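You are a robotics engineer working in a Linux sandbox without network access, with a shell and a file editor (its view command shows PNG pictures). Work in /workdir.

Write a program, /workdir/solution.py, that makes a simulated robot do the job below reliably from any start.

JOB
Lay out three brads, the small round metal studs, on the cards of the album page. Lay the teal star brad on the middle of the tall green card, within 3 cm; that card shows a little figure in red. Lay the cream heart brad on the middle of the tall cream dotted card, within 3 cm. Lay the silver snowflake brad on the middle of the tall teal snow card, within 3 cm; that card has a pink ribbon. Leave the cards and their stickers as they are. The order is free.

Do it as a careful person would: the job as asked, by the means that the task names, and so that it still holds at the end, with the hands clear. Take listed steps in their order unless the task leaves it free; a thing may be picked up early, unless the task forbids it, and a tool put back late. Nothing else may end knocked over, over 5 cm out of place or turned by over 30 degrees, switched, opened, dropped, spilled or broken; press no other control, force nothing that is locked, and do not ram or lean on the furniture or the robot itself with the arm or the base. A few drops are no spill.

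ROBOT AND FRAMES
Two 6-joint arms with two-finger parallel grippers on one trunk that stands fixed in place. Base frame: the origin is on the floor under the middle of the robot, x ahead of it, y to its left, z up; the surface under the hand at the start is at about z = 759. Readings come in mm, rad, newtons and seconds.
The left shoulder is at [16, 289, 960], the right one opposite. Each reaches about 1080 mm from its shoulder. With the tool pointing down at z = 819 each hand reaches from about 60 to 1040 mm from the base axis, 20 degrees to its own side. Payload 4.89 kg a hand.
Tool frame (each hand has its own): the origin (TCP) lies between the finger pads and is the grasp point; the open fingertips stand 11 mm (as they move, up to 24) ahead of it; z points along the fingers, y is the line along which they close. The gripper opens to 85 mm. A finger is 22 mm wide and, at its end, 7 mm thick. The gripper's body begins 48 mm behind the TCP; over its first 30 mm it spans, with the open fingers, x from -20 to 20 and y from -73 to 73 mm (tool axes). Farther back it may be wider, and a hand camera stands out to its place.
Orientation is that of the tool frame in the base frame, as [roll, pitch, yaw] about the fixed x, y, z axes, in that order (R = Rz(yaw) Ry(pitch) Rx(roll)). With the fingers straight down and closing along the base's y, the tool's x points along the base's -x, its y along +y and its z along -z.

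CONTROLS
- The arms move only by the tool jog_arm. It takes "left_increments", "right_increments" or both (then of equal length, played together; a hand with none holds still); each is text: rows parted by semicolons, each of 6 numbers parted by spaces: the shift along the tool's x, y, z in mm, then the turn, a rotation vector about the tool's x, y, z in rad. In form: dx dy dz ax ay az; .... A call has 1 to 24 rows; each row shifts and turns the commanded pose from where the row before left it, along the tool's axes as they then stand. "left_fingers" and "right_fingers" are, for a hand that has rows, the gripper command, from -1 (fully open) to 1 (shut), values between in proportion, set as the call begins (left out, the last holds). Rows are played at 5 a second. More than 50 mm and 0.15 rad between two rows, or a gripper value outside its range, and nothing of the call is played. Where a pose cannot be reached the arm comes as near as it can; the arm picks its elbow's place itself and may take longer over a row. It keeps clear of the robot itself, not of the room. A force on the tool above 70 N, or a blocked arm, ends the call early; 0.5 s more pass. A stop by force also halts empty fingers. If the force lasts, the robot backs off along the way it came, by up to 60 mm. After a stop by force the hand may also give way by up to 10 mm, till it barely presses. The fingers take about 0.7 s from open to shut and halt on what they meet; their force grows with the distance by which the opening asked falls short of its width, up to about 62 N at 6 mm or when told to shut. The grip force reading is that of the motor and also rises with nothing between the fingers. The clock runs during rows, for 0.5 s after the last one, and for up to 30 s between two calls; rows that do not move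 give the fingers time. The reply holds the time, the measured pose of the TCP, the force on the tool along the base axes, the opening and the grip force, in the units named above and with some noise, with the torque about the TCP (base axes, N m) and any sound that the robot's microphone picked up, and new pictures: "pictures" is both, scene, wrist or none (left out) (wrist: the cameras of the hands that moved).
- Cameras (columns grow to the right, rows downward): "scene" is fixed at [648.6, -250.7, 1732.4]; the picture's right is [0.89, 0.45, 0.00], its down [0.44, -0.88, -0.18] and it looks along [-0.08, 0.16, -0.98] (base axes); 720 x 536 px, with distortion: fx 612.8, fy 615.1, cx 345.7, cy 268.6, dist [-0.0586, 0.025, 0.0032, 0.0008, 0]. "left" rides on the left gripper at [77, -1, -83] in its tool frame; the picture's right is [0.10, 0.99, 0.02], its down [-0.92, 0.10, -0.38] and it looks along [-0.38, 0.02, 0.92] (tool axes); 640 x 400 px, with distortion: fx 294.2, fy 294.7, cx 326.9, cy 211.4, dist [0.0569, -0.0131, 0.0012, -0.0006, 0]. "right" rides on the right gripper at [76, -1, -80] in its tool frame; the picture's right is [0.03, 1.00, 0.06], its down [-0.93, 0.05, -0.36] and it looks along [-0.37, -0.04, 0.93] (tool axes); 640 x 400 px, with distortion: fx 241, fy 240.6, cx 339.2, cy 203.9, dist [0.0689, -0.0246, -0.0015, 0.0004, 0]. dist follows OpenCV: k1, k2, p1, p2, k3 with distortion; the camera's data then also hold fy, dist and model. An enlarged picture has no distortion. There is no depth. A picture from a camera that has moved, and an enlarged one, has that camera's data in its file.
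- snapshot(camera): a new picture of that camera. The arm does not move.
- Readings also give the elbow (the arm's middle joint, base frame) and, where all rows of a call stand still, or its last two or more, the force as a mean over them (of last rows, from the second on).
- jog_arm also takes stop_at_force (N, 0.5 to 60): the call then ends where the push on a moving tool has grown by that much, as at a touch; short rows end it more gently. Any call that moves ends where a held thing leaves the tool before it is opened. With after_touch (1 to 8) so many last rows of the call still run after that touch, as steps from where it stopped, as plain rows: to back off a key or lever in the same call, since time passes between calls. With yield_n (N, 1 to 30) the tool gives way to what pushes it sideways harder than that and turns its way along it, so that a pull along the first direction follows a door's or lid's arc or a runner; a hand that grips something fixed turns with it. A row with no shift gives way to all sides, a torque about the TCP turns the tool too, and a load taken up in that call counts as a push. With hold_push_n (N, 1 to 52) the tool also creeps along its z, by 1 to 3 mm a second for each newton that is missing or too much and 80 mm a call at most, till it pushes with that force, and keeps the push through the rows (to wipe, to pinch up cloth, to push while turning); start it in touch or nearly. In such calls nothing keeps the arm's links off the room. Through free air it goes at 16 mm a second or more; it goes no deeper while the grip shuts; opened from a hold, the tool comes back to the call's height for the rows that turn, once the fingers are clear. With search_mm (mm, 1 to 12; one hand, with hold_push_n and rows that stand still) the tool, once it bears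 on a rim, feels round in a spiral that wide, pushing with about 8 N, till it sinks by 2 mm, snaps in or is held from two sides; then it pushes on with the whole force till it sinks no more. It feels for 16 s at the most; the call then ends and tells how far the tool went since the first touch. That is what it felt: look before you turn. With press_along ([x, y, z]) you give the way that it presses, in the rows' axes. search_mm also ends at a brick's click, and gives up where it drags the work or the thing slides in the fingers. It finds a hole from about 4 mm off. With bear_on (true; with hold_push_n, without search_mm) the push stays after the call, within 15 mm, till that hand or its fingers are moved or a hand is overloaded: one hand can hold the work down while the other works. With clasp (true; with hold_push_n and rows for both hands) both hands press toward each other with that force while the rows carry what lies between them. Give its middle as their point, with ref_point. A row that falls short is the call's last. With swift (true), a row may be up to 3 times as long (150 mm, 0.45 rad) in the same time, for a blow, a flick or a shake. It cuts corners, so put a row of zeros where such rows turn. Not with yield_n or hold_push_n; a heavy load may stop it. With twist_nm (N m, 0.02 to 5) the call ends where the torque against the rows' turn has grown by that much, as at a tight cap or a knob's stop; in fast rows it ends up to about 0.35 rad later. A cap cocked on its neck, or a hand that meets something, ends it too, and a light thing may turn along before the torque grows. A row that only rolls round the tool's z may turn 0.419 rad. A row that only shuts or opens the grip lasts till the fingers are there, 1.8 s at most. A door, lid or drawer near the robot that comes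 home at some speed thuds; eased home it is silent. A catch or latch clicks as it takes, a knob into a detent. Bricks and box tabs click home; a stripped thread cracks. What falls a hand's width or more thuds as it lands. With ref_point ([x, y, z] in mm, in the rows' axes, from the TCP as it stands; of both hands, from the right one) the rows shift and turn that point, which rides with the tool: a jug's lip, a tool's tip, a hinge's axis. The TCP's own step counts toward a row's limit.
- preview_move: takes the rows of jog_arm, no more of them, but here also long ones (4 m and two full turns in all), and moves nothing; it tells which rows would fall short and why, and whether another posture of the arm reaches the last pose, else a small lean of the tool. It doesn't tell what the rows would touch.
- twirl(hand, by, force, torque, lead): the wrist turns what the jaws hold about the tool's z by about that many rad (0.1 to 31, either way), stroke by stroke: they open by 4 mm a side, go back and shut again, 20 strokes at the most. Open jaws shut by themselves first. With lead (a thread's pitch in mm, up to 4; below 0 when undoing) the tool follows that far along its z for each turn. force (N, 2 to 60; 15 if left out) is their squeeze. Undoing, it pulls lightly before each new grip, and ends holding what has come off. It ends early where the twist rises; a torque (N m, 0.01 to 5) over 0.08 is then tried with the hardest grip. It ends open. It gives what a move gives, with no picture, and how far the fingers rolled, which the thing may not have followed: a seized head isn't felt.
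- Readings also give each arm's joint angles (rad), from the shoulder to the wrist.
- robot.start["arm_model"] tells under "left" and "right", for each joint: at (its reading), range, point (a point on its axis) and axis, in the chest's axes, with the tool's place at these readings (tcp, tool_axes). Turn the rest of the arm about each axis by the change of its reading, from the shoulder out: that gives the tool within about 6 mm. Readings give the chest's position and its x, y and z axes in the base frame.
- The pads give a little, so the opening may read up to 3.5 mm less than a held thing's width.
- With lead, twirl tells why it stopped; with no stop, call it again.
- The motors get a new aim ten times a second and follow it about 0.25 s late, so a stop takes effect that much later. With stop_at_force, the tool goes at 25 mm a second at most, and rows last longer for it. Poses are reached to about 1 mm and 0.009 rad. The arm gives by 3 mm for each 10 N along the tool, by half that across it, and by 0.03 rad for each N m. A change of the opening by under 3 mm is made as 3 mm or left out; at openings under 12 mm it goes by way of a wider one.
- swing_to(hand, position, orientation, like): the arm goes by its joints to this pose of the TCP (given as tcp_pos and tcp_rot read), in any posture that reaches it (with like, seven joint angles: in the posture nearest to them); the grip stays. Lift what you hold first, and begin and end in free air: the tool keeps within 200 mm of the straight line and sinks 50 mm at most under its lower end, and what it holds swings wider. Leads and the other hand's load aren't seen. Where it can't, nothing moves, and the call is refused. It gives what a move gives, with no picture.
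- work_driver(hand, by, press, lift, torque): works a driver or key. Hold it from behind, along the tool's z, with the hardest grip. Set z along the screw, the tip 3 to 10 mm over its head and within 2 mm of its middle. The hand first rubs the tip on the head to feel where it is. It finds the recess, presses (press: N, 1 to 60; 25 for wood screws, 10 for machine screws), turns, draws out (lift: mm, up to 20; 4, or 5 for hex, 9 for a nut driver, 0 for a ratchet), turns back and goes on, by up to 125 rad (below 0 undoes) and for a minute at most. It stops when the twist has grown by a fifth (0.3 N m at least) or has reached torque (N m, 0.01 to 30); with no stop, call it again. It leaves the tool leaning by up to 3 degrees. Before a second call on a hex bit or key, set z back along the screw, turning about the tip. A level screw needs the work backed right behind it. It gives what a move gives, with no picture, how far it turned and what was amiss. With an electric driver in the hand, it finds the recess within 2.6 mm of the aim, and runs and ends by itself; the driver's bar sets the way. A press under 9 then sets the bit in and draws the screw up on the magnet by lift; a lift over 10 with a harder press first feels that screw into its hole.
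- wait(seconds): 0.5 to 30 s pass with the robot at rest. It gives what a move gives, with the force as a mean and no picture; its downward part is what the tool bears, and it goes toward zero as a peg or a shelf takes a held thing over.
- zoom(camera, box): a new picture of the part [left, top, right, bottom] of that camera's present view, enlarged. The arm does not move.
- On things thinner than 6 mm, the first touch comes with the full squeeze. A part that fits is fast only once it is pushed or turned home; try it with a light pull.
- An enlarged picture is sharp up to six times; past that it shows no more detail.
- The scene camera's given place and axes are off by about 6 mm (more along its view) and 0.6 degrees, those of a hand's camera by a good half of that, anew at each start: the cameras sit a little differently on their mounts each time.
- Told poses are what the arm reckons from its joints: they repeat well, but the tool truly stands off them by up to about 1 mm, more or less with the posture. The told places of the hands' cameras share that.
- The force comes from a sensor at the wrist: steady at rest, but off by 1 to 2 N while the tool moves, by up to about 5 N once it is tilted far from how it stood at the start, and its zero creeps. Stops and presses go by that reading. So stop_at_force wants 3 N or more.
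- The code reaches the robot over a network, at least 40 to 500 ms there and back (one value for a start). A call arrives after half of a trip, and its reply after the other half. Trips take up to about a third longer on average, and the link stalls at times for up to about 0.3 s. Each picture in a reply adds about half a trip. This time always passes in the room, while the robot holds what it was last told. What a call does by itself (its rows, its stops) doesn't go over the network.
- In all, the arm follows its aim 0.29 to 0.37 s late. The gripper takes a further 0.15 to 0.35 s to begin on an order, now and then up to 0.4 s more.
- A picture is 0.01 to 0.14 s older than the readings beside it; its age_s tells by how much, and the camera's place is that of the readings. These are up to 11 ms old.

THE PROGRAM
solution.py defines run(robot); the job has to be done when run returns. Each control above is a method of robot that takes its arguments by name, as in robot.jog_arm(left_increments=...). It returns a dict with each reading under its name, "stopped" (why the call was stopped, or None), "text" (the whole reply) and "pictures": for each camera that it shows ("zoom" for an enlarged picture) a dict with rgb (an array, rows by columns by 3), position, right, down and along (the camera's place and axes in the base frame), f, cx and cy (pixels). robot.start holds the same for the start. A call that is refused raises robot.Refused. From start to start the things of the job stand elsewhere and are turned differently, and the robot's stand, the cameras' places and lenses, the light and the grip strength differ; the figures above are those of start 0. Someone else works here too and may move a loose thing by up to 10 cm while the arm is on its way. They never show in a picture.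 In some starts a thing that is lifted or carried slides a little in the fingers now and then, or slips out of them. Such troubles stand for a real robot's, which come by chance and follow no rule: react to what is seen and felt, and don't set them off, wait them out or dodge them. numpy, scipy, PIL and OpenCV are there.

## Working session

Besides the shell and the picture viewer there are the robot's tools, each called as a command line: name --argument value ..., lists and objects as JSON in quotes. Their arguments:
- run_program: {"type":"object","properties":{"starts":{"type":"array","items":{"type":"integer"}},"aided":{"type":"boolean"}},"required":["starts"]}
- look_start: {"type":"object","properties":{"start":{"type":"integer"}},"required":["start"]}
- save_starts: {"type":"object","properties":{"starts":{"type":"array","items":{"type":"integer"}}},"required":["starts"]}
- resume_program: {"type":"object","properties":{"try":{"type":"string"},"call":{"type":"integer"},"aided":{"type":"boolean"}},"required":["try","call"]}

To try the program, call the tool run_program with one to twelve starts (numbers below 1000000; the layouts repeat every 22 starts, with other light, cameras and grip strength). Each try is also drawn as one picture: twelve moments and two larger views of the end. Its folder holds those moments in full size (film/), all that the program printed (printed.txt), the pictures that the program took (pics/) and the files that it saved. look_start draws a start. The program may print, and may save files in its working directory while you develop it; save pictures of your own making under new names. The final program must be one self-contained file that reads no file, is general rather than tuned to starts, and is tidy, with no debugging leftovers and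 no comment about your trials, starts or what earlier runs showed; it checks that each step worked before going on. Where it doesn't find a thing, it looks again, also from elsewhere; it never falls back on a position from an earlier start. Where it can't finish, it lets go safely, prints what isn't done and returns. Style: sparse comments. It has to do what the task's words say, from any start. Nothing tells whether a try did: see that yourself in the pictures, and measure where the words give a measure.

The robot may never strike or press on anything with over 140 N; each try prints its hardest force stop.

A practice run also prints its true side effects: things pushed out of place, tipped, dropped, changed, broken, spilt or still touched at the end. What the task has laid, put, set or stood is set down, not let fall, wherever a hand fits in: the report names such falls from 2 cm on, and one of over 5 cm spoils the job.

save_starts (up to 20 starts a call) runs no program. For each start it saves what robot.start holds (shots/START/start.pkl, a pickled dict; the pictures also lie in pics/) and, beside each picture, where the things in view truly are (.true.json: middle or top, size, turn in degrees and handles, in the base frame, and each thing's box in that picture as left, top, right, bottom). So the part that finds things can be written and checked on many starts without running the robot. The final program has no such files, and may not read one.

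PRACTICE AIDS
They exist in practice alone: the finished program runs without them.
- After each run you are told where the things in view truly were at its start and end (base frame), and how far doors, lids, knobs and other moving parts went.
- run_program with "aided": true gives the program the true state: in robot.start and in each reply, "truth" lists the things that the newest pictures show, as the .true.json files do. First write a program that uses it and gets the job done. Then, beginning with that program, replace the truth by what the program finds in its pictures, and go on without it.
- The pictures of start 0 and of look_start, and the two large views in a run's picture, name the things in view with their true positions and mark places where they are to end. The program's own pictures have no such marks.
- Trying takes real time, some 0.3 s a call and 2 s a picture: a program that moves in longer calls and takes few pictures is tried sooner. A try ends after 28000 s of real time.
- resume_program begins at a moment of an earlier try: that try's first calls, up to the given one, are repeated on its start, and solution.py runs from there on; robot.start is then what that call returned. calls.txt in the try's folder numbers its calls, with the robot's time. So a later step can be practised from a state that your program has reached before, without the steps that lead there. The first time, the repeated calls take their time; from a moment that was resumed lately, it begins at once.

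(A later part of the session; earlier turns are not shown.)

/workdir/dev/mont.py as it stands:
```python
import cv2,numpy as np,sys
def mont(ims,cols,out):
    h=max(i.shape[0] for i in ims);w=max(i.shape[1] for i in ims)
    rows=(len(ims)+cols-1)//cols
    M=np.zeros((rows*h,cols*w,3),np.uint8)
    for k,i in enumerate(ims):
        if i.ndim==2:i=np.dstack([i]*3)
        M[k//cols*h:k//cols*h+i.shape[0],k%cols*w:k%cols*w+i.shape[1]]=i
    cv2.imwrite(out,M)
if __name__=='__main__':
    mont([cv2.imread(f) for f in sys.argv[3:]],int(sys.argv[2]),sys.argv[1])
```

View /workdir/dev/m1.png

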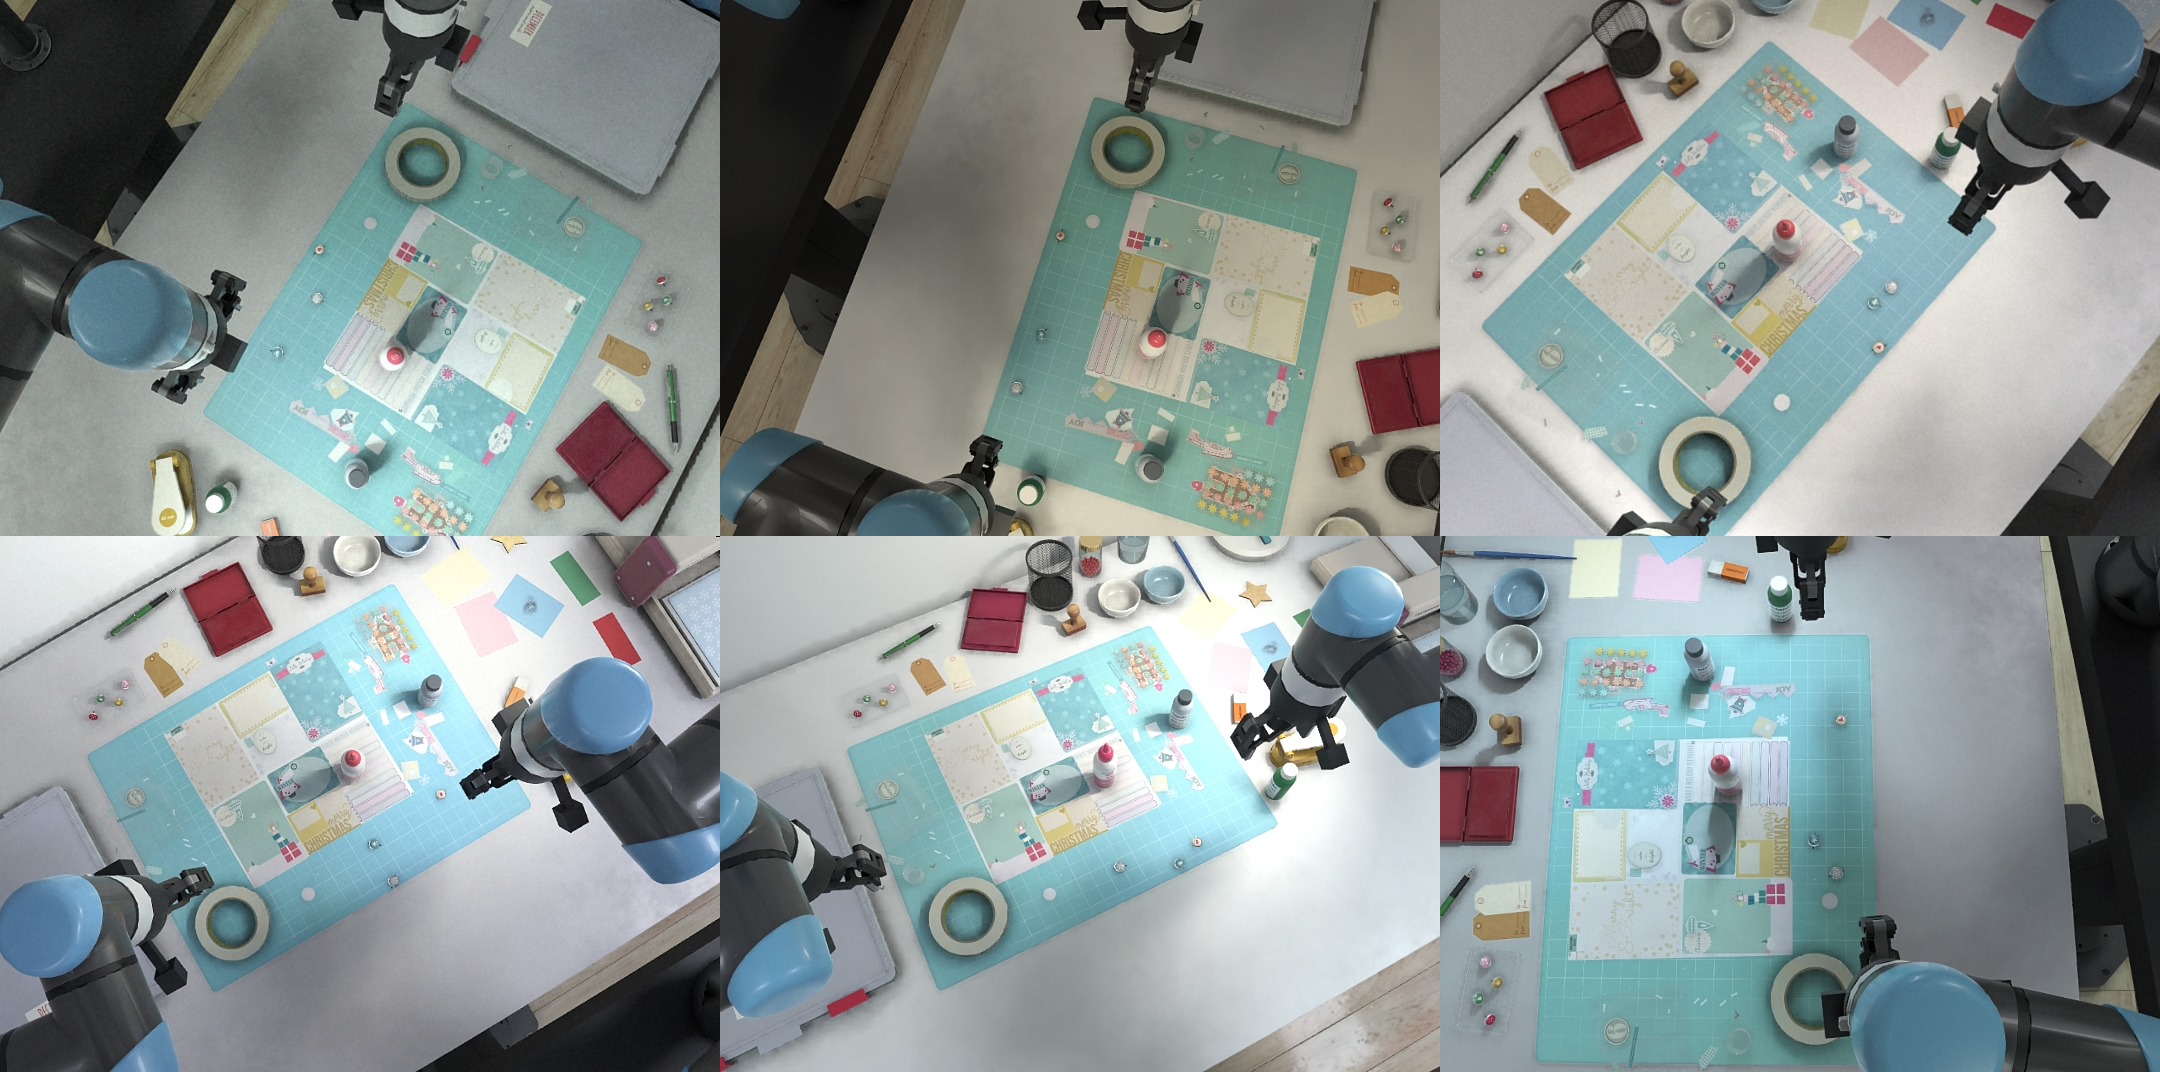

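```bash
cd /workdir; cat > dev/common.py <<'E'
import pickle,json,numpy as np,cv2,sys
sys.path.insert(0,'/workdir');sys.path.insert(0,'/workdir/dev')
from mont import mont
def load(n):
    s=pickle.load(open(f'/workdir/shots/{n}/start.pkl','rb'))
    T={}
    for c in ('scene','left','right'):
        for t in json.load(open(f'/workdir/shots/{n}/pics/000_{c}.true.json'))['things']: T[t['name']]=t
    return s,T
def project(p,P):
    P=np.asarray(P,float)-p['position']
    z=P@np.asarray(p['along']);x=P@np.asarray(p['right'])/z;y=P@np.asarray(p['down'])/z
    d=p.get('dist')
    if d is not None:
        k1,k2,p1,p2,k3=d;r=x*x+y*y;g=1+r*(k1+r*(k2+r*k3))
        x,y=x*g+2*p1*x*y+p2*(r+2*x*x),y*g+p1*(r+2*y*y)+2*p2*x*y
    return np.stack([p['f']*x+p['cx'],p.get('fy',p['f'])*y+p['cy']],-1)
def top(p,z,x0,x1,y0,y1,res):
    X,Y=np.meshgrid(np.arange(x1,x0,-res),np.arange(y1,y0,-res),indexing='ij')
    uv=project(p,np.stack([X,Y,np.full_like(X,z,dtype=float)],-1)).astype(np.float32)
    return cv2.remap(p['rgb'],uv[...,0],uv[...,1],cv2.INTER_CUBIC)
E
python3 - <<'E'
import sys;sys.path.insert(0,'dev')
from common import *
ims=[]
for n in range(22):
    s,T=load(n)
    g=T['green mouse card']['centre']
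    ims.append(top(s['pictures']['scene'],g[2],g[0]-300,g[0]+300,g[1]-500,g[1]+250,1.5)[...,::-1])
mont(ims[:12],4,'dev/m1.png');mont(ims[12:],4,'dev/m2.png')
names={}
for n in range(40):
    s,T=load(n)
    g=np.array(T['green mouse card']['centre']);c=np.array(T['teal snow card']['centre'])
    a=np.arctan2(*(c-g)[1::-1])-np.arctan2(-200.5,163.5)
    R=np.array([[np.cos(a),np.sin(a)],[-np.sin(a),np.cos(a)]])
    for k,t in T.items(): names.setdefault(k,[]).append(list(R@(np.array(t['centre'])-g)[:2])+t['size']+[t['tilt']])
    p=s['pictures']
    print(n,p['scene']['position'],p['scene']['f'],p['scene']['rgb'].shape,p['left']['f'],p['right']['f'],p['left']['rgb'].shape,s['left_tcp_pos'],s['right_tcp_pos'],s['left_tcp_rot'],s['right_tcp_rot'])
np.set_printoptions(precision=0,suppress=True)
for k,v in names.items():
    v=np.array(v);print(k,len(v),v.min(0),v.max(0))
E
```

```text
0 [ 648.6 -250.7 1732.4] 612.8 (536, 720, 3) 294.2 241.0 (400, 640, 3) [549.1, 112.5, 1030.5] [486.7, -277.4, 1020.5] [3.14, -0.002, -3.141] [3.138, 0.0, -3.14]Traceback (most recent call last):
  File "<stdin>", line 15, in <module>
KeyError: 'size'
```

View /workdir/dev/m1.png

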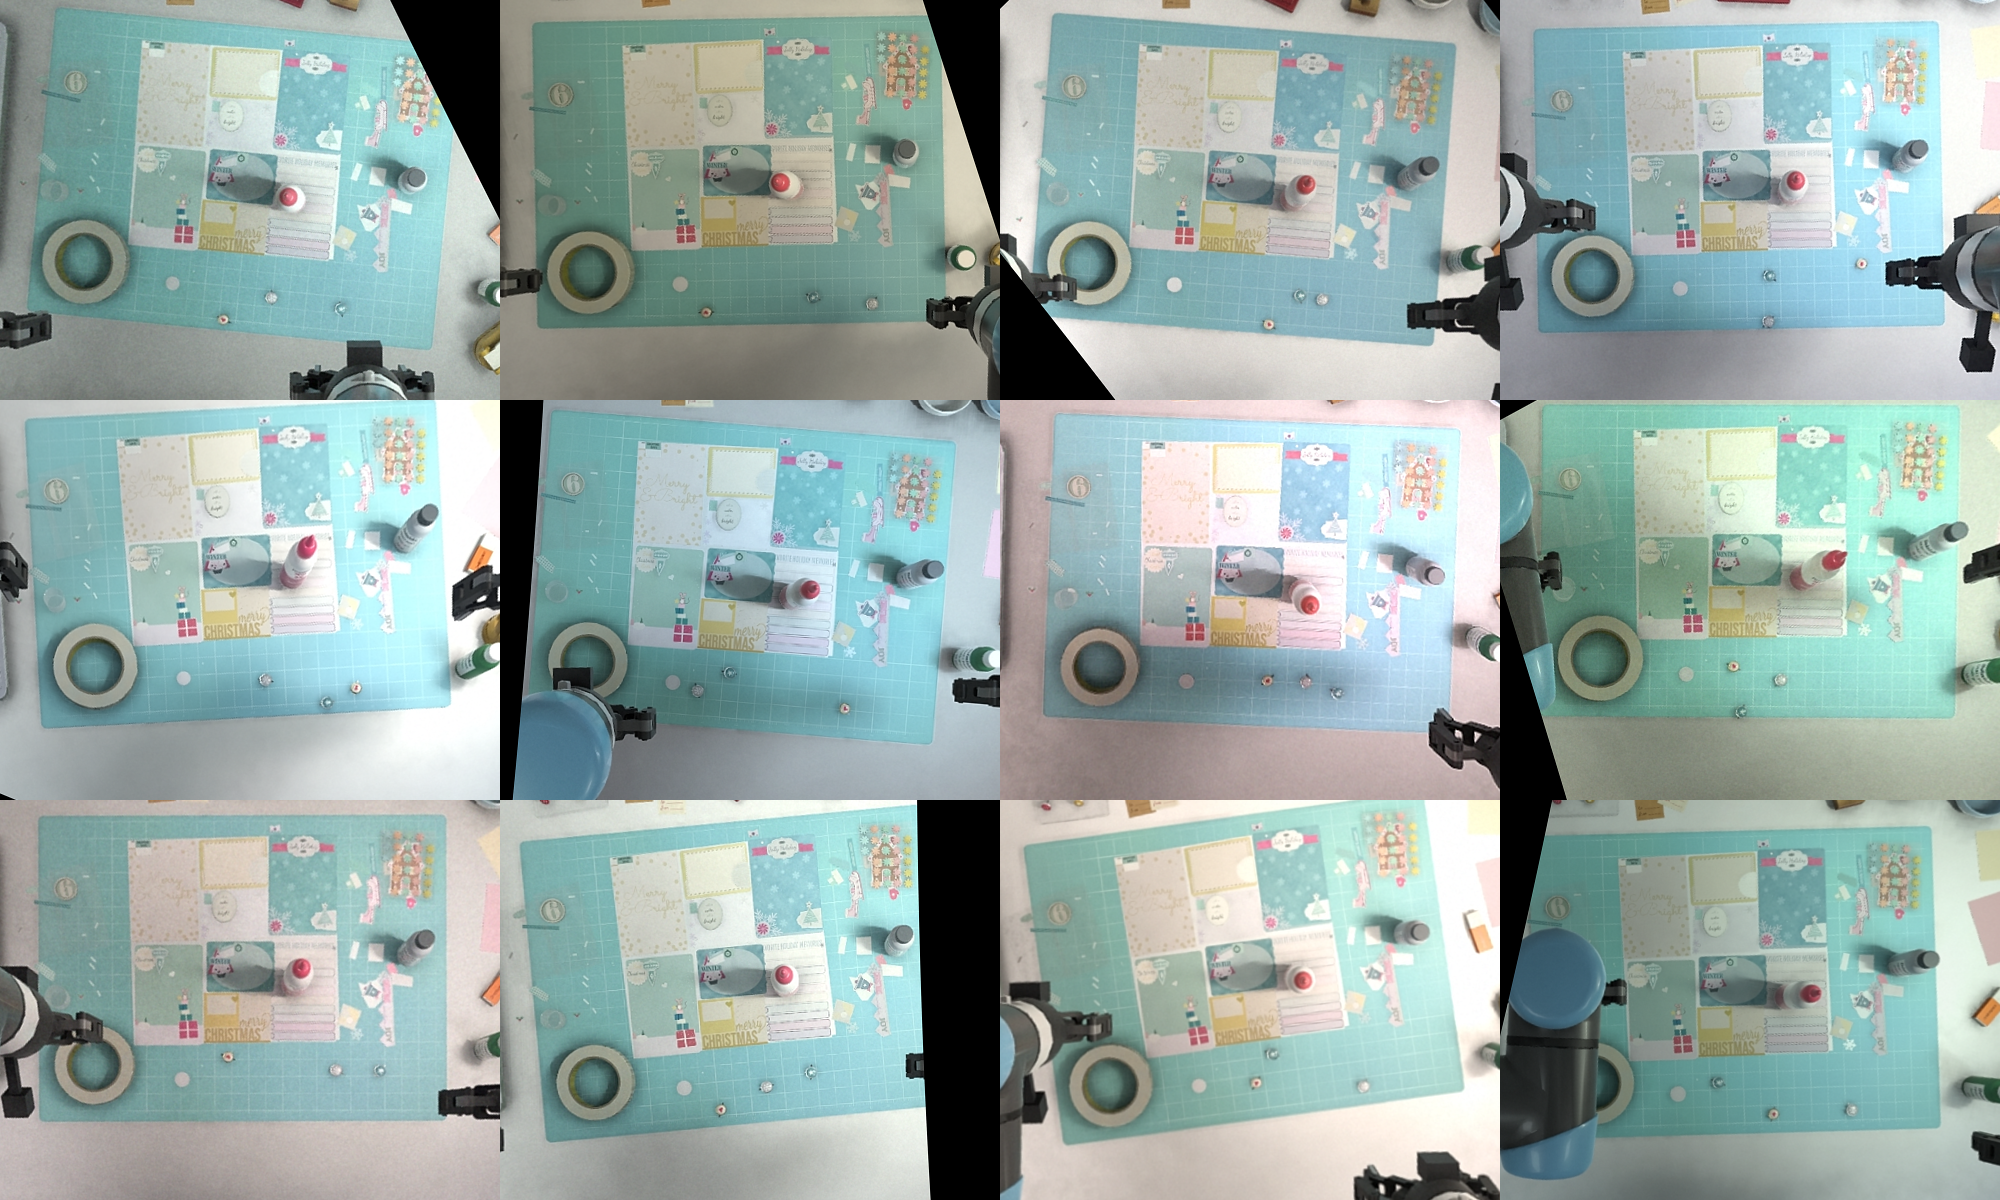

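View /workdir/dev/m2.png

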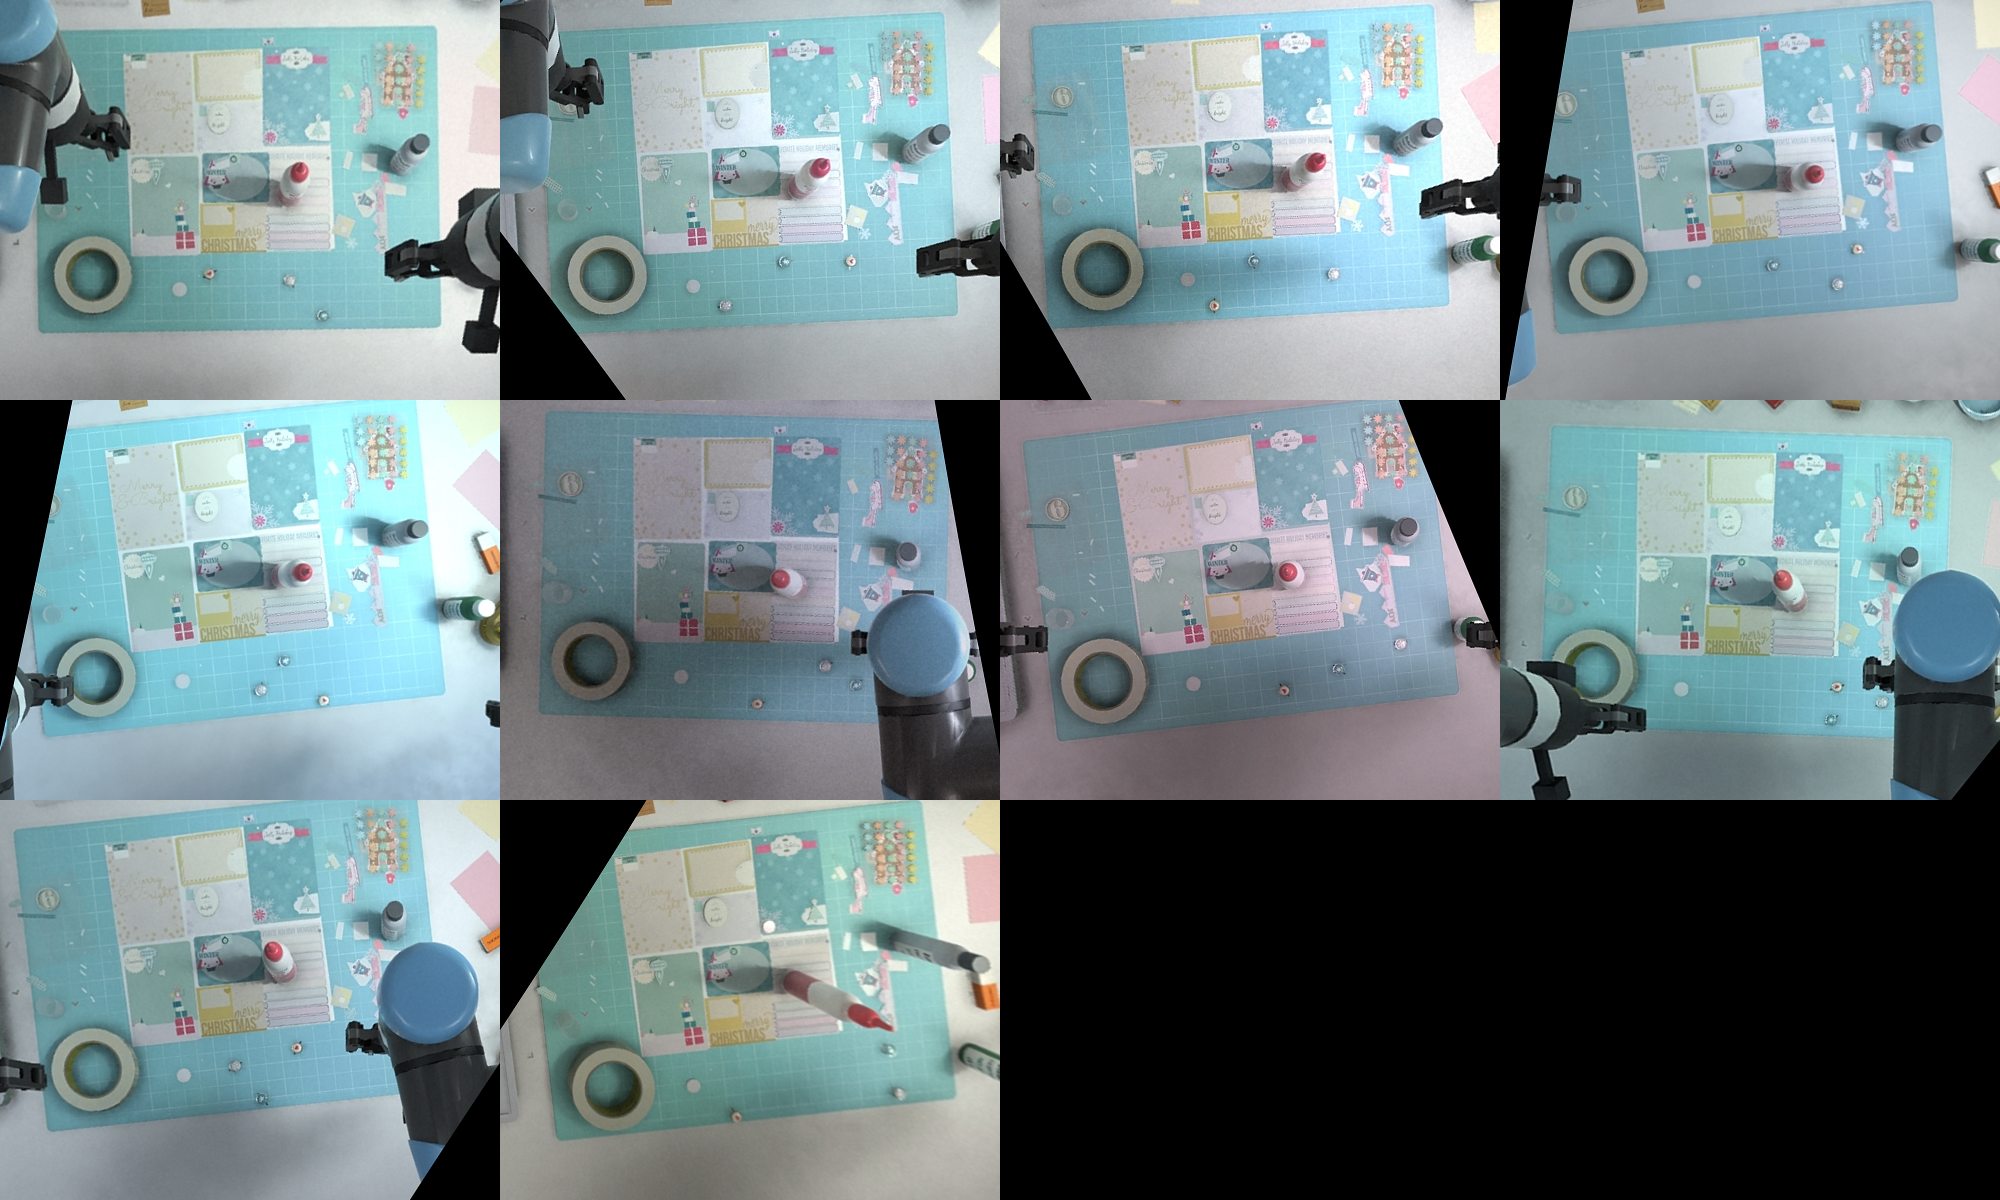

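```bash
cd /workdir; python3 - <<'E'
import sys;sys.path.insert(0,'dev')
from common import *
names={}
for n in range(40):
    s,T=load(n)
    g=np.array(T['green mouse card']['centre']);c=np.array(T['teal snow card']['centre'])
    a=np.arctan2(*(c-g)[1::-1])-np.arctan2(-200.5,163.5)
    R=np.array([[np.cos(a),np.sin(a)],[-np.sin(a),np.cos(a)]])
    for k,t in T.items():
        if 'size' not in t: 
            if n<3:print(t)
            continue
        names.setdefault(k,[]).append(list(R@(np.array(t['centre'])-g)[:2])+t['size']+[t['tilt']])
    p=s['pictures']
    print(n,p['scene']['position'],p['scene']['f'],p['scene']['rgb'].shape,p['left']['f'],p['right']['f'],p['left']['rgb'].shape,s['left_tcp_pos'],s['right_tcp_pos'],s['left_tcp_rot'][2],s['right_tcp_rot'][2])
np.set_printoptions(precision=0,suppress=True)
for k,v in names.items():
    v=np.array(v);print(k,len(v),v.min(0),v.max(0))
for n in range(22):
    s,T=load(n);print(n,s['left_joint angles'],s['right_joint angles'],s['chest position'])
E
python3 dev/mont.py dev/m1.png 3 shots/{1,2,3,4,5,6}/pics/000_{left,right}.png
```

```text
0 [ 648.6 -250.7 1732.4] 612.8 (536, 720, 3) 294.2 241.0 (400, 640, 3) [549.1, 112.5, 1030.5] [486.7, -277.4, 1020.5] -3.141 -3.14
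{'name': 'circle punch lever', 'centre': [614.0, -392.0, 811.0], 'moves': 'turns', 'axis': [0.71, -0.71, 0.0], 'pivot': [650.0, -356.0, 797.0], 'now': -15.0, 'shut_open': [-15.0, 1.0], 'box': [151, 150, 268, 230]}
{'name': 'circle punch ram', 'centre': [614.0, -393.0, 789.0], 'moves': 'slides', 'axis': [0.0, 0.0, -1.0], 'now': -13.6, 'shut_open': [-14.0, 2.0], 'box': [216, 169, 233, 183]}
1 [ 685.  -183.5 1704.1] 615.9 (536, 720, 3) 232.9 249.0 (400, 640, 3) [626.3, 281.7, 941.7] [593.7, -303.6, 951.4] -3.141 3.142
{'name': 'inner red case latch', 'centre': [622.0, 483.0, 792.0], 'handles': [[616.0, 483.0, 797.0]], 'moves': 'turns', 'axis': [-0.07, -1.0, 0.0], 'pivot': [621.0, 483.0, 777.0], 'now': -0.0, 'shut_open': [0.0, 80.0]}
2 [ 519.6  134.4 1758.2] 710.0 (536, 720, 3) 217.8 240.5 (400, 640, 3) [569.7, 320.9, 964.5] [532.3, -176.0, 1051.2] 3.142 3.141
3 [ 541.7    4.9 1717.7] 580.2 (536, 720, 3) 246.7 269.4 (400, 640, 3) [625.1, 233.5, 995.8] [562.9, -224.1, 1003.5] -3.142 -3.141
4 [ 408.2  161.2 1724.2] 601.5 (536, 720, 3) 243.5 290.7 (400, 640, 3) [676.7, 377.1, 999.3] [667.6, -228.7, 983.1] 3.14 -3.14
5 [ 608.    63.9 1704.3] 678.5 (536, 720, 3) 262.7 264.3 (400, 640, 3) [547.9, 115.4, 1051.8] [571.6, -357.9, 986.4] 3.14 -3.141
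6 [ 913.8  -59.4 1696.9] 528.6 (536, 720, 3) 235.2 270.7 (400, 640, 3) [531.4, 176.3, 1011.0] [645.2, -333.8, 999.9] 3.141 3.14
7 [ 451.   340.4 1729.8] 677.3 (536, 720, 3) 235.0 248.1 (400, 640, 3) [622.2, 369.2, 986.2] [641.3, -231.8, 963.5] -3.141 3.142
8 [ 464.   -11.5 1698.1] 541.6 (536, 720, 3) 235.1 222.5 (400, 640, 3) [561.2, 208.8, 955.1] [478.8, -291.5, 1018.7] -3.14 3.141
9 [ 630.   -32.1 1746. ] 653.0 (536, 720, 3) 283.0 217.4 (400, 640, 3) [553.1, 368.8, 990.9] [630.0, -218.2, 1025.7] -3.141 3.136
10 [ 799.5   38.9 1723.3] 534.2 (536, 720, 3) 258.1 278.0 (400, 640, 3) [720.4, 265.9, 939.1] [539.3, -153.4, 972.6] 3.137 3.14
11 [ 674.   244.7 1706.7] 673.1 (536, 720, 3) 267.8 275.5 (400, 640, 3) [722.2, 258.0, 955.8] [556.3, -255.5, 1012.3] 3.141 3.141
12 [ 367.7   32.  1716.6] 553.2 (536, 720, 3) 248.9 253.7 (400, 640, 3) [667.8, 185.3, 949.5] [509.0, -234.7, 1025.3] -3.141 3.14
13 [ 437.1  193.7 1704.9] 689.1 (536, 720, 3) 248.6 266.7 (400, 640, 3) [727.7, 295.6, 980.8] [533.8, -169.2, 1031.1] 3.141 3.14
14 [ 504.9  230.6 1748.1] 685.8 (536, 720, 3) 232.4 261.5 (400, 640, 3) [712.3, 372.3, 955.6] [663.3, -212.9, 970.5] 3.141 3.14
15 [ 641.7  259.4 1707.3] 659.0 (536, 720, 3) 288.3 228.8 (400, 640, 3) [672.1, 400.4, 1013.1] [521.3, -205.5, 1019.8] -3.14 -3.14
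16 [ 684.6  200.2 1732.8] 665.6 (536, 720, 3) 256.3 225.8 (400, 640, 3) [606.6, 320.0, 999.7] [571.3, -303.4, 967.0] 3.141 -3.142
17 [ 599.1 -232.6 1693.4] 651.3 (536, 720, 3) 224.9 248.6 (400, 640, 3) [590.4, 275.1, 1037.7] [599.2, -235.1, 951.9] -3.14 -3.14
18 [ 663.2  -97.8 1715.7] 667.6 (536, 720, 3) 238.9 242.1 (400, 640, 3) [649.5, 260.3, 1044.0] [653.6, -309.7, 1011.2] 3.142 -3.141
19 [ 490.6 -254.7 1687.3] 568.5 (536, 720, 3) 236.9 276.8 (400, 640, 3) [550.5, 105.4, 944.3] [595.6, -294.3, 985.4] -3.14 3.142
20 [ 474.8 -128.3 1713.7] 608.0 (536, 720, 3) 225.4 268.7 (400, 640, 3) [535.3, 285.1, 1036.1] [580.3, -168.4, 963.6] -3.141 3.141
21 [1041.3  540.2 1395.3] 632.9 (536, 720, 3) 235.5 234.1 (400, 640, 3) [621.5, 274.5, 1013.1] [655.3, -290.2, 994.9] 3.14 3.14
22 [ 855.7 -531.6 1577.8] 598.8 (536, 720, 3) 265.4 247.9 (400, 640, 3) [550.8, 106.6, 1002.3] [465.7, -312.1, 1036.4] -3.141 3.141
23 [ 608.1  248.2 1736.5] 665.1 (536, 720, 3) 284.6 263.5 (400, 640, 3) [690.3, 327.5, 1018.9] [536.9, -160.7, 946.0] 3.141 3.141
24 [ 966.9 -415.  1532.8] 579.7 (536, 720, 3) 252.5 287.8 (400, 640, 3) [550.8, 243.6, 983.8] [523.1, -201.1, 1011.0] -3.14 -3.142
25 [ 813.  -138.5 1684. ] 564.8 (536, 720, 3) 251.7 243.9 (400, 640, 3) [523.6, 201.2, 1031.6] [525.6, -194.4, 993.0] -3.14 -3.141
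26 [ 560.6  144.4 1751.2] 625.9 (536, 720, 3) 275.1 237.8 (400, 640, 3) [629.4, 345.9, 1056.6] [618.6, -240.7, 1025.7] -3.141 3.14
27 [ 590.5    9.3 1729. ] 669.0 (536, 720, 3) 275.4 240.4 (400, 640, 3) [689.7, 185.5, 963.8] [559.3, -378.9, 1005.4] -3.142 3.14
28 [ 667.7 -241.  1722.3] 651.1 (536, 720, 3) 228.9 266.0 (400, 640, 3) [612.0, 182.0, 1039.7] [580.3, -318.6, 1012.4] -3.142 3.14
29 [ 607.6   44.2 1746.9] 588.9 (536, 720, 3) 268.5 246.2 (400, 640, 3) [616.2, 251.0, 1008.5] [615.6, -275.4, 973.6] 3.142 3.14
30 [ 594.8   68.4 1706.4] 692.6 (536, 720, 3) 228.4 275.4 (400, 640, 3) [607.0, 256.3, 984.0] [742.2, -318.8, 939.0] -3.141 3.141
31 [ 382.8  245.1 1670. ] 586.9 (536, 720, 3) 269.9 226.8 (400, 640, 3) [572.8, 329.8, 965.7] [602.6, -250.4, 968.5] -3.141 3.141
32 [ 810.4  131.5 1724.9] 583.6 (536, 720, 3) 265.7 250.9 (400, 640, 3) [691.3, 387.8, 1036.4] [543.0, -259.1, 997.0] -3.14 3.141
33 [ 681.6   72.5 1742. ] 672.0 (536, 720, 3) 264.0 249.5 (400, 640, 3) [617.9, 246.3, 1012.8] [506.6, -238.1, 1050.7] 3.139 3.14
34 [ 104.    12.4 1994.4] 685.8 (536, 720, 3) 223.0 264.5 (400, 640, 3) [518.2, 213.3, 1049.4] [718.9, -275.7, 980.2] 3.141 -3.14
35 [ 530.3   79.9 1709.1] 630.7 (536, 720, 3) 232.4 237.0 (400, 640, 3) [686.7, 356.4, 1032.1] [601.3, -311.3, 970.8] 3.142 -3.141
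36 [ 524.3 -195.7 1704.1] 675.3 (536, 720, 3) 285.6 235.1 (400, 640, 3) [570.6, 302.0, 982.5] [694.8, -324.5, 960.9] 3.141 -3.141
37 [ 768.7  312.  1688.7] 606.5 (536, 720, 3) 230.4 271.8 (400, 640, 3) [642.7, 346.9, 960.6] [544.6, -133.6, 1013.7] 3.141 3.14
38 [ 363.2 -206.7 1686.1] 507.8 (536, 720, 3) 272.1 256.8 (400, 640, 3) [579.0, 215.1, 961.7] [640.3, -324.0, 984.5] 3.14 3.137
39 [ 348.9  -82.6 1691.2] 493.9 (536, 720, 3) 232.6 233.3 (400, 640, 3) [573.1, 215.2, 962.2] [572.9, -187.5, 982.0] 3.142 3.141
teal star brad 40 [-181. -319.   18.   18.    5.    0.] [-93. -81.  18.  18.   5.   0.]
green mouse card 40 [  0.   0. 101. 150.   0.   0.] [  0.   0. 101. 150.   0.   0.]
cream heart brad 40 [-178. -292.   16.   16.    5.    0.] [-93. -57.  16.  16.   5.   0.]
cream dotted card 40 [156.   7. 105. 154.   0.   0.] [157.   8. 105. 154.   0.   0.]
silver snowflake brad 40 [-178. -336.   18.   18.    5.    0.] [-104.  -57.   18.   18.    5.    0.]
teal snow card 40 [ 163. -201.  103.  150.    0.    0.] [ 164. -200.  103.  150.    0.    0.]
red tip cap 18 [  14. -187.   12.   11.   18.    0.] [  15. -186.   12.   11.   18.    0.]
masking tape roll 24 [-106.  108.  111.  111.   18.    0.] [-104.  110.  126.  126.   20.    0.]
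white paint cap 35 [-139. -492.   24.   24.   15.    0.] [ -44. -434.   24.   24.   15.    0.]
frosted snowflake 17 [ -60. -281.   19.   18.    0.    0.] [ -59. -280.   21.   20.    0.    0.]
white foam dot 9 [-127.  -20.   20.   20.    2.    0.] [-126.  -19.   23.   23.    2.    0.]
yellow square cutout 6 [ -35. -269.   36.   38.    1.    1.] [ -34. -268.   38.   40.    1.    1.]
zigzag border cutout 21 [ -25. -326.   25.  105.    1.    0.] [ -23. -324.   27.  113.    1.    1.]
dark grey cap 26 [  56. -358.   24.   24.   15.    0.] [  58. -357.   24.   24.   15.    0.]
small frosted pot 27 [ -6. 162.  29.  28.  24.   0.] [ -4. 163.  33.  32.  28.   0.]
white glue bottle 2 [  14. -187.   38.   38.  126.    0.] [  15. -186.   38.   38.  126.    0.]
green paint bottle 31 [-139. -492.   35.   35.   85.    0.] [ -44. -434.   35.   35.   85.    0.]
yellow circle punch 9 [-149. -578.   52.  128.   53.    0.] [ -74. -521.   52.  128.   53.    0.]
tiny holly cutout 25 [-56. 131.  12.   8.   0.   0.] [ 35. 226.  14.   9.   0.   0.]
gingham paper scrap 16 [ 36. 185.  29.  25.   1.   0.] [ 37. 186.  33.  29.   1.   0.]
grey paint bottle 10 [  56. -358.   35.   35.   85.    0.] [  58. -357.   35.   35.   85.    0.]
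white paper label 8 [  21. -348.   34.   21.    0.    1.] [  22. -347.   35.   22.    0.    1.]
large backing scrap 8 [  -1. -300.   36.   43.    0.    0.] [   0. -299.   36.   43.    0.    0.]
blue bell cutout 7 [   5. -304.   31.   29.    1.    0.] [   6. -303.   33.   30.    1.    0.]
grey snowflake cutout 2 [  25. -319.   17.   18.    0.    0.] [  26. -318.   18.   18.    0.    1.]
pink ticket cutout 2 [  37. -333.   16.   19.    0.    0.] [  37. -333.   17.   20.    0.    0.]
scalloped sticker 5 [54. 35. 35. 38.  0.  0.] [54. 35. 35. 38.  0.  0.]
tiny paper heart 2 [31. -5.  8.  8.  0.  0.] [31. -4.  9.  9.  1.  0.]
white backing sliver 5 [  4. 105.   6.   9.   0.   0.] [ 54. 116.   9.  10.   0.   0.]
bauble sticker 2 [51. 13. 26. 40.  2.  1.] [52. 13. 26. 40.  2.  1.]
checked paper strip 2 [137. 173.  52.  13.   0.   0.] [137. 174.  60.  15.   0.   0.]
eraser 5 [ -26. -536.   62.   22.   12.    0.] [  23. -471.   62.   22.   12.    0.]
gold christmas card 1 [ -34. -102.  100.   75.    0.    0.] [ -34. -102.  100.   75.    0.    0.]
yellow snowflake sticker 1 [ 165. -386.   13.   13.    1.    1.] [ 165. -386.   13.   13.    1.    1.]
red mitten cutout 2 [ 137. -362.   16.   21.    0.    0.] [ 138. -362.   17.   22.    0.    0.]
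pink snowflake sticker 1 [ 167. -370.   13.   13.    1.    1.] [ 167. -370.   13.   13.    1.    1.]
green snowflake sticker 1 [ 168. -354.   13.   13.    1.    1.] [ 168. -354.   13.   13.    1.    1.]
orange snowflake sticker 1 [ 152. -337.   13.   13.    1.    1.] [ 152. -337.   13.   13.    1.    1.]
0 [0.328, 0.201, 0.0, 1.639, 1.836, 1.571, 0.326] [0.017, -0.103, 0.0, 1.984, 1.881, 1.567, 0.017] [-0.2, -0.2, 960.0]
1 [0.007, 0.288, 0.0, 1.77, 2.059, 1.571, 0.009] [-0.033, 0.197, 0.0, 1.861, 2.059, 1.573, -0.033] [-0.0, 0.1, 960.0]
2 [-0.07, 0.12, 0.0, 1.915, 2.035, 1.571, -0.068] [0.222, 0.077, 0.0, 1.726, 1.805, 1.571, 0.222] [0.1, -0.1, 960.0]
3 [0.093, 0.264, 0.0, 1.651, 1.915, 1.571, 0.093] [0.12, 0.131, 0.0, 1.794, 1.925, 1.571, 0.12] [-0.1, 0.0, 960.0]
4 [-0.15, 0.314, 0.0, 1.576, 1.89, 1.571, -0.15] [0.093, 0.37, 0.0, 1.541, 1.909, 1.571, 0.091] [0.0, 0.0, 959.9]
5 [0.323, 0.18, 0.0, 1.607, 1.787, 1.569, 0.321] [-0.143, 0.089, 0.0, 1.888, 1.977, 1.571, -0.141] [0.0, -0.0, 959.8]
6 [0.222, 0.103, 0.0, 1.805, 1.908, 1.571, 0.222] [-0.082, 0.253, 0.0, 1.655, 1.908, 1.573, -0.08] [-0.2, -0.2, 959.9]
7 [-0.15, 0.202, 0.0, 1.756, 1.958, 1.571, -0.15] [0.093, 0.328, 0.0, 1.655, 1.983, 1.571, 0.093] [-0.1, 0.0, 960.0]
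8 [0.15, 0.187, 0.0, 1.862, 2.051, 1.571, 0.15] [-0.014, -0.133, 0.0, 2.016, 1.883, 1.571, -0.012] [0.0, 0.1, 959.8]
9 [-0.171, 0.037, 0.0, 1.93, 1.969, 1.571, -0.171] [0.119, 0.265, 0.0, 1.571, 1.836, 1.573, 0.122] [0.0, -0.0, 960.0]
10 [0.03, 0.499, 0.0, 1.47, 1.969, 1.569, 0.024] [0.26, 0.18, 0.0, 1.822, 2.0, 1.571, 0.262] [0.2, -0.1, 960.1]
11 [0.042, 0.492, 0.0, 1.435, 1.927, 1.571, 0.042] [0.061, 0.084, 0.0, 1.824, 1.906, 1.571, 0.061] [-0.0, 0.0, 960.0]
12 [0.162, 0.429, 0.0, 1.546, 1.977, 1.571, 0.161] [0.112, -0.017, 0.0, 1.894, 1.878, 1.571, 0.113] [-0.0, 0.1, 960.0]
13 [-0.014, 0.468, 0.0, 1.405, 1.873, 1.571, -0.014] [0.234, 0.101, 0.0, 1.752, 1.852, 1.571, 0.236] [-0.0, -0.2, 959.9]
14 [-0.133, 0.431, 0.0, 1.529, 1.96, 1.571, -0.133] [0.119, 0.38, 0.0, 1.56, 1.943, 1.571, 0.12] [-0.2, 0.1, 960.2]
15 [-0.188, 0.291, 0.0, 1.569, 1.861, 1.571, -0.187] [0.168, 0.042, 0.0, 1.847, 1.89, 1.569, 0.168] [0.1, 0.0, 960.0]
16 [-0.063, 0.171, 0.0, 1.758, 1.925, 1.571, -0.063] [-0.033, 0.131, 0.0, 1.895, 2.026, 1.571, -0.033] [-0.1, 0.2, 960.0]
17 [0.021, 0.129, 0.0, 1.705, 1.834, 1.571, 0.021] [0.093, 0.248, 0.0, 1.794, 2.046, 1.571, 0.091] [0.1, -0.0, 960.2]
18 [0.044, 0.269, 0.0, 1.518, 1.785, 1.571, 0.042] [-0.04, 0.272, 0.0, 1.599, 1.873, 1.571, -0.04] [-0.0, 0.0, 960.1]
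19 [0.339, 0.286, 0.0, 1.766, 2.053, 1.571, 0.34] [-0.016, 0.169, 0.0, 1.798, 1.969, 1.573, -0.014] [0.0, -0.0, 960.1]
20 [0.002, -0.003, 0.0, 1.852, 1.848, 1.571, 0.002] [0.216, 0.255, 0.0, 1.752, 2.007, 1.571, 0.216] [-0.1, 0.1, 960.1]
21 [0.019, 0.216, 0.0, 1.665, 1.881, 1.571, 0.017] [-0.007, 0.298, 0.0, 1.609, 1.906, 1.571, -0.005] [-0.2, 0.0, 959.9]
```

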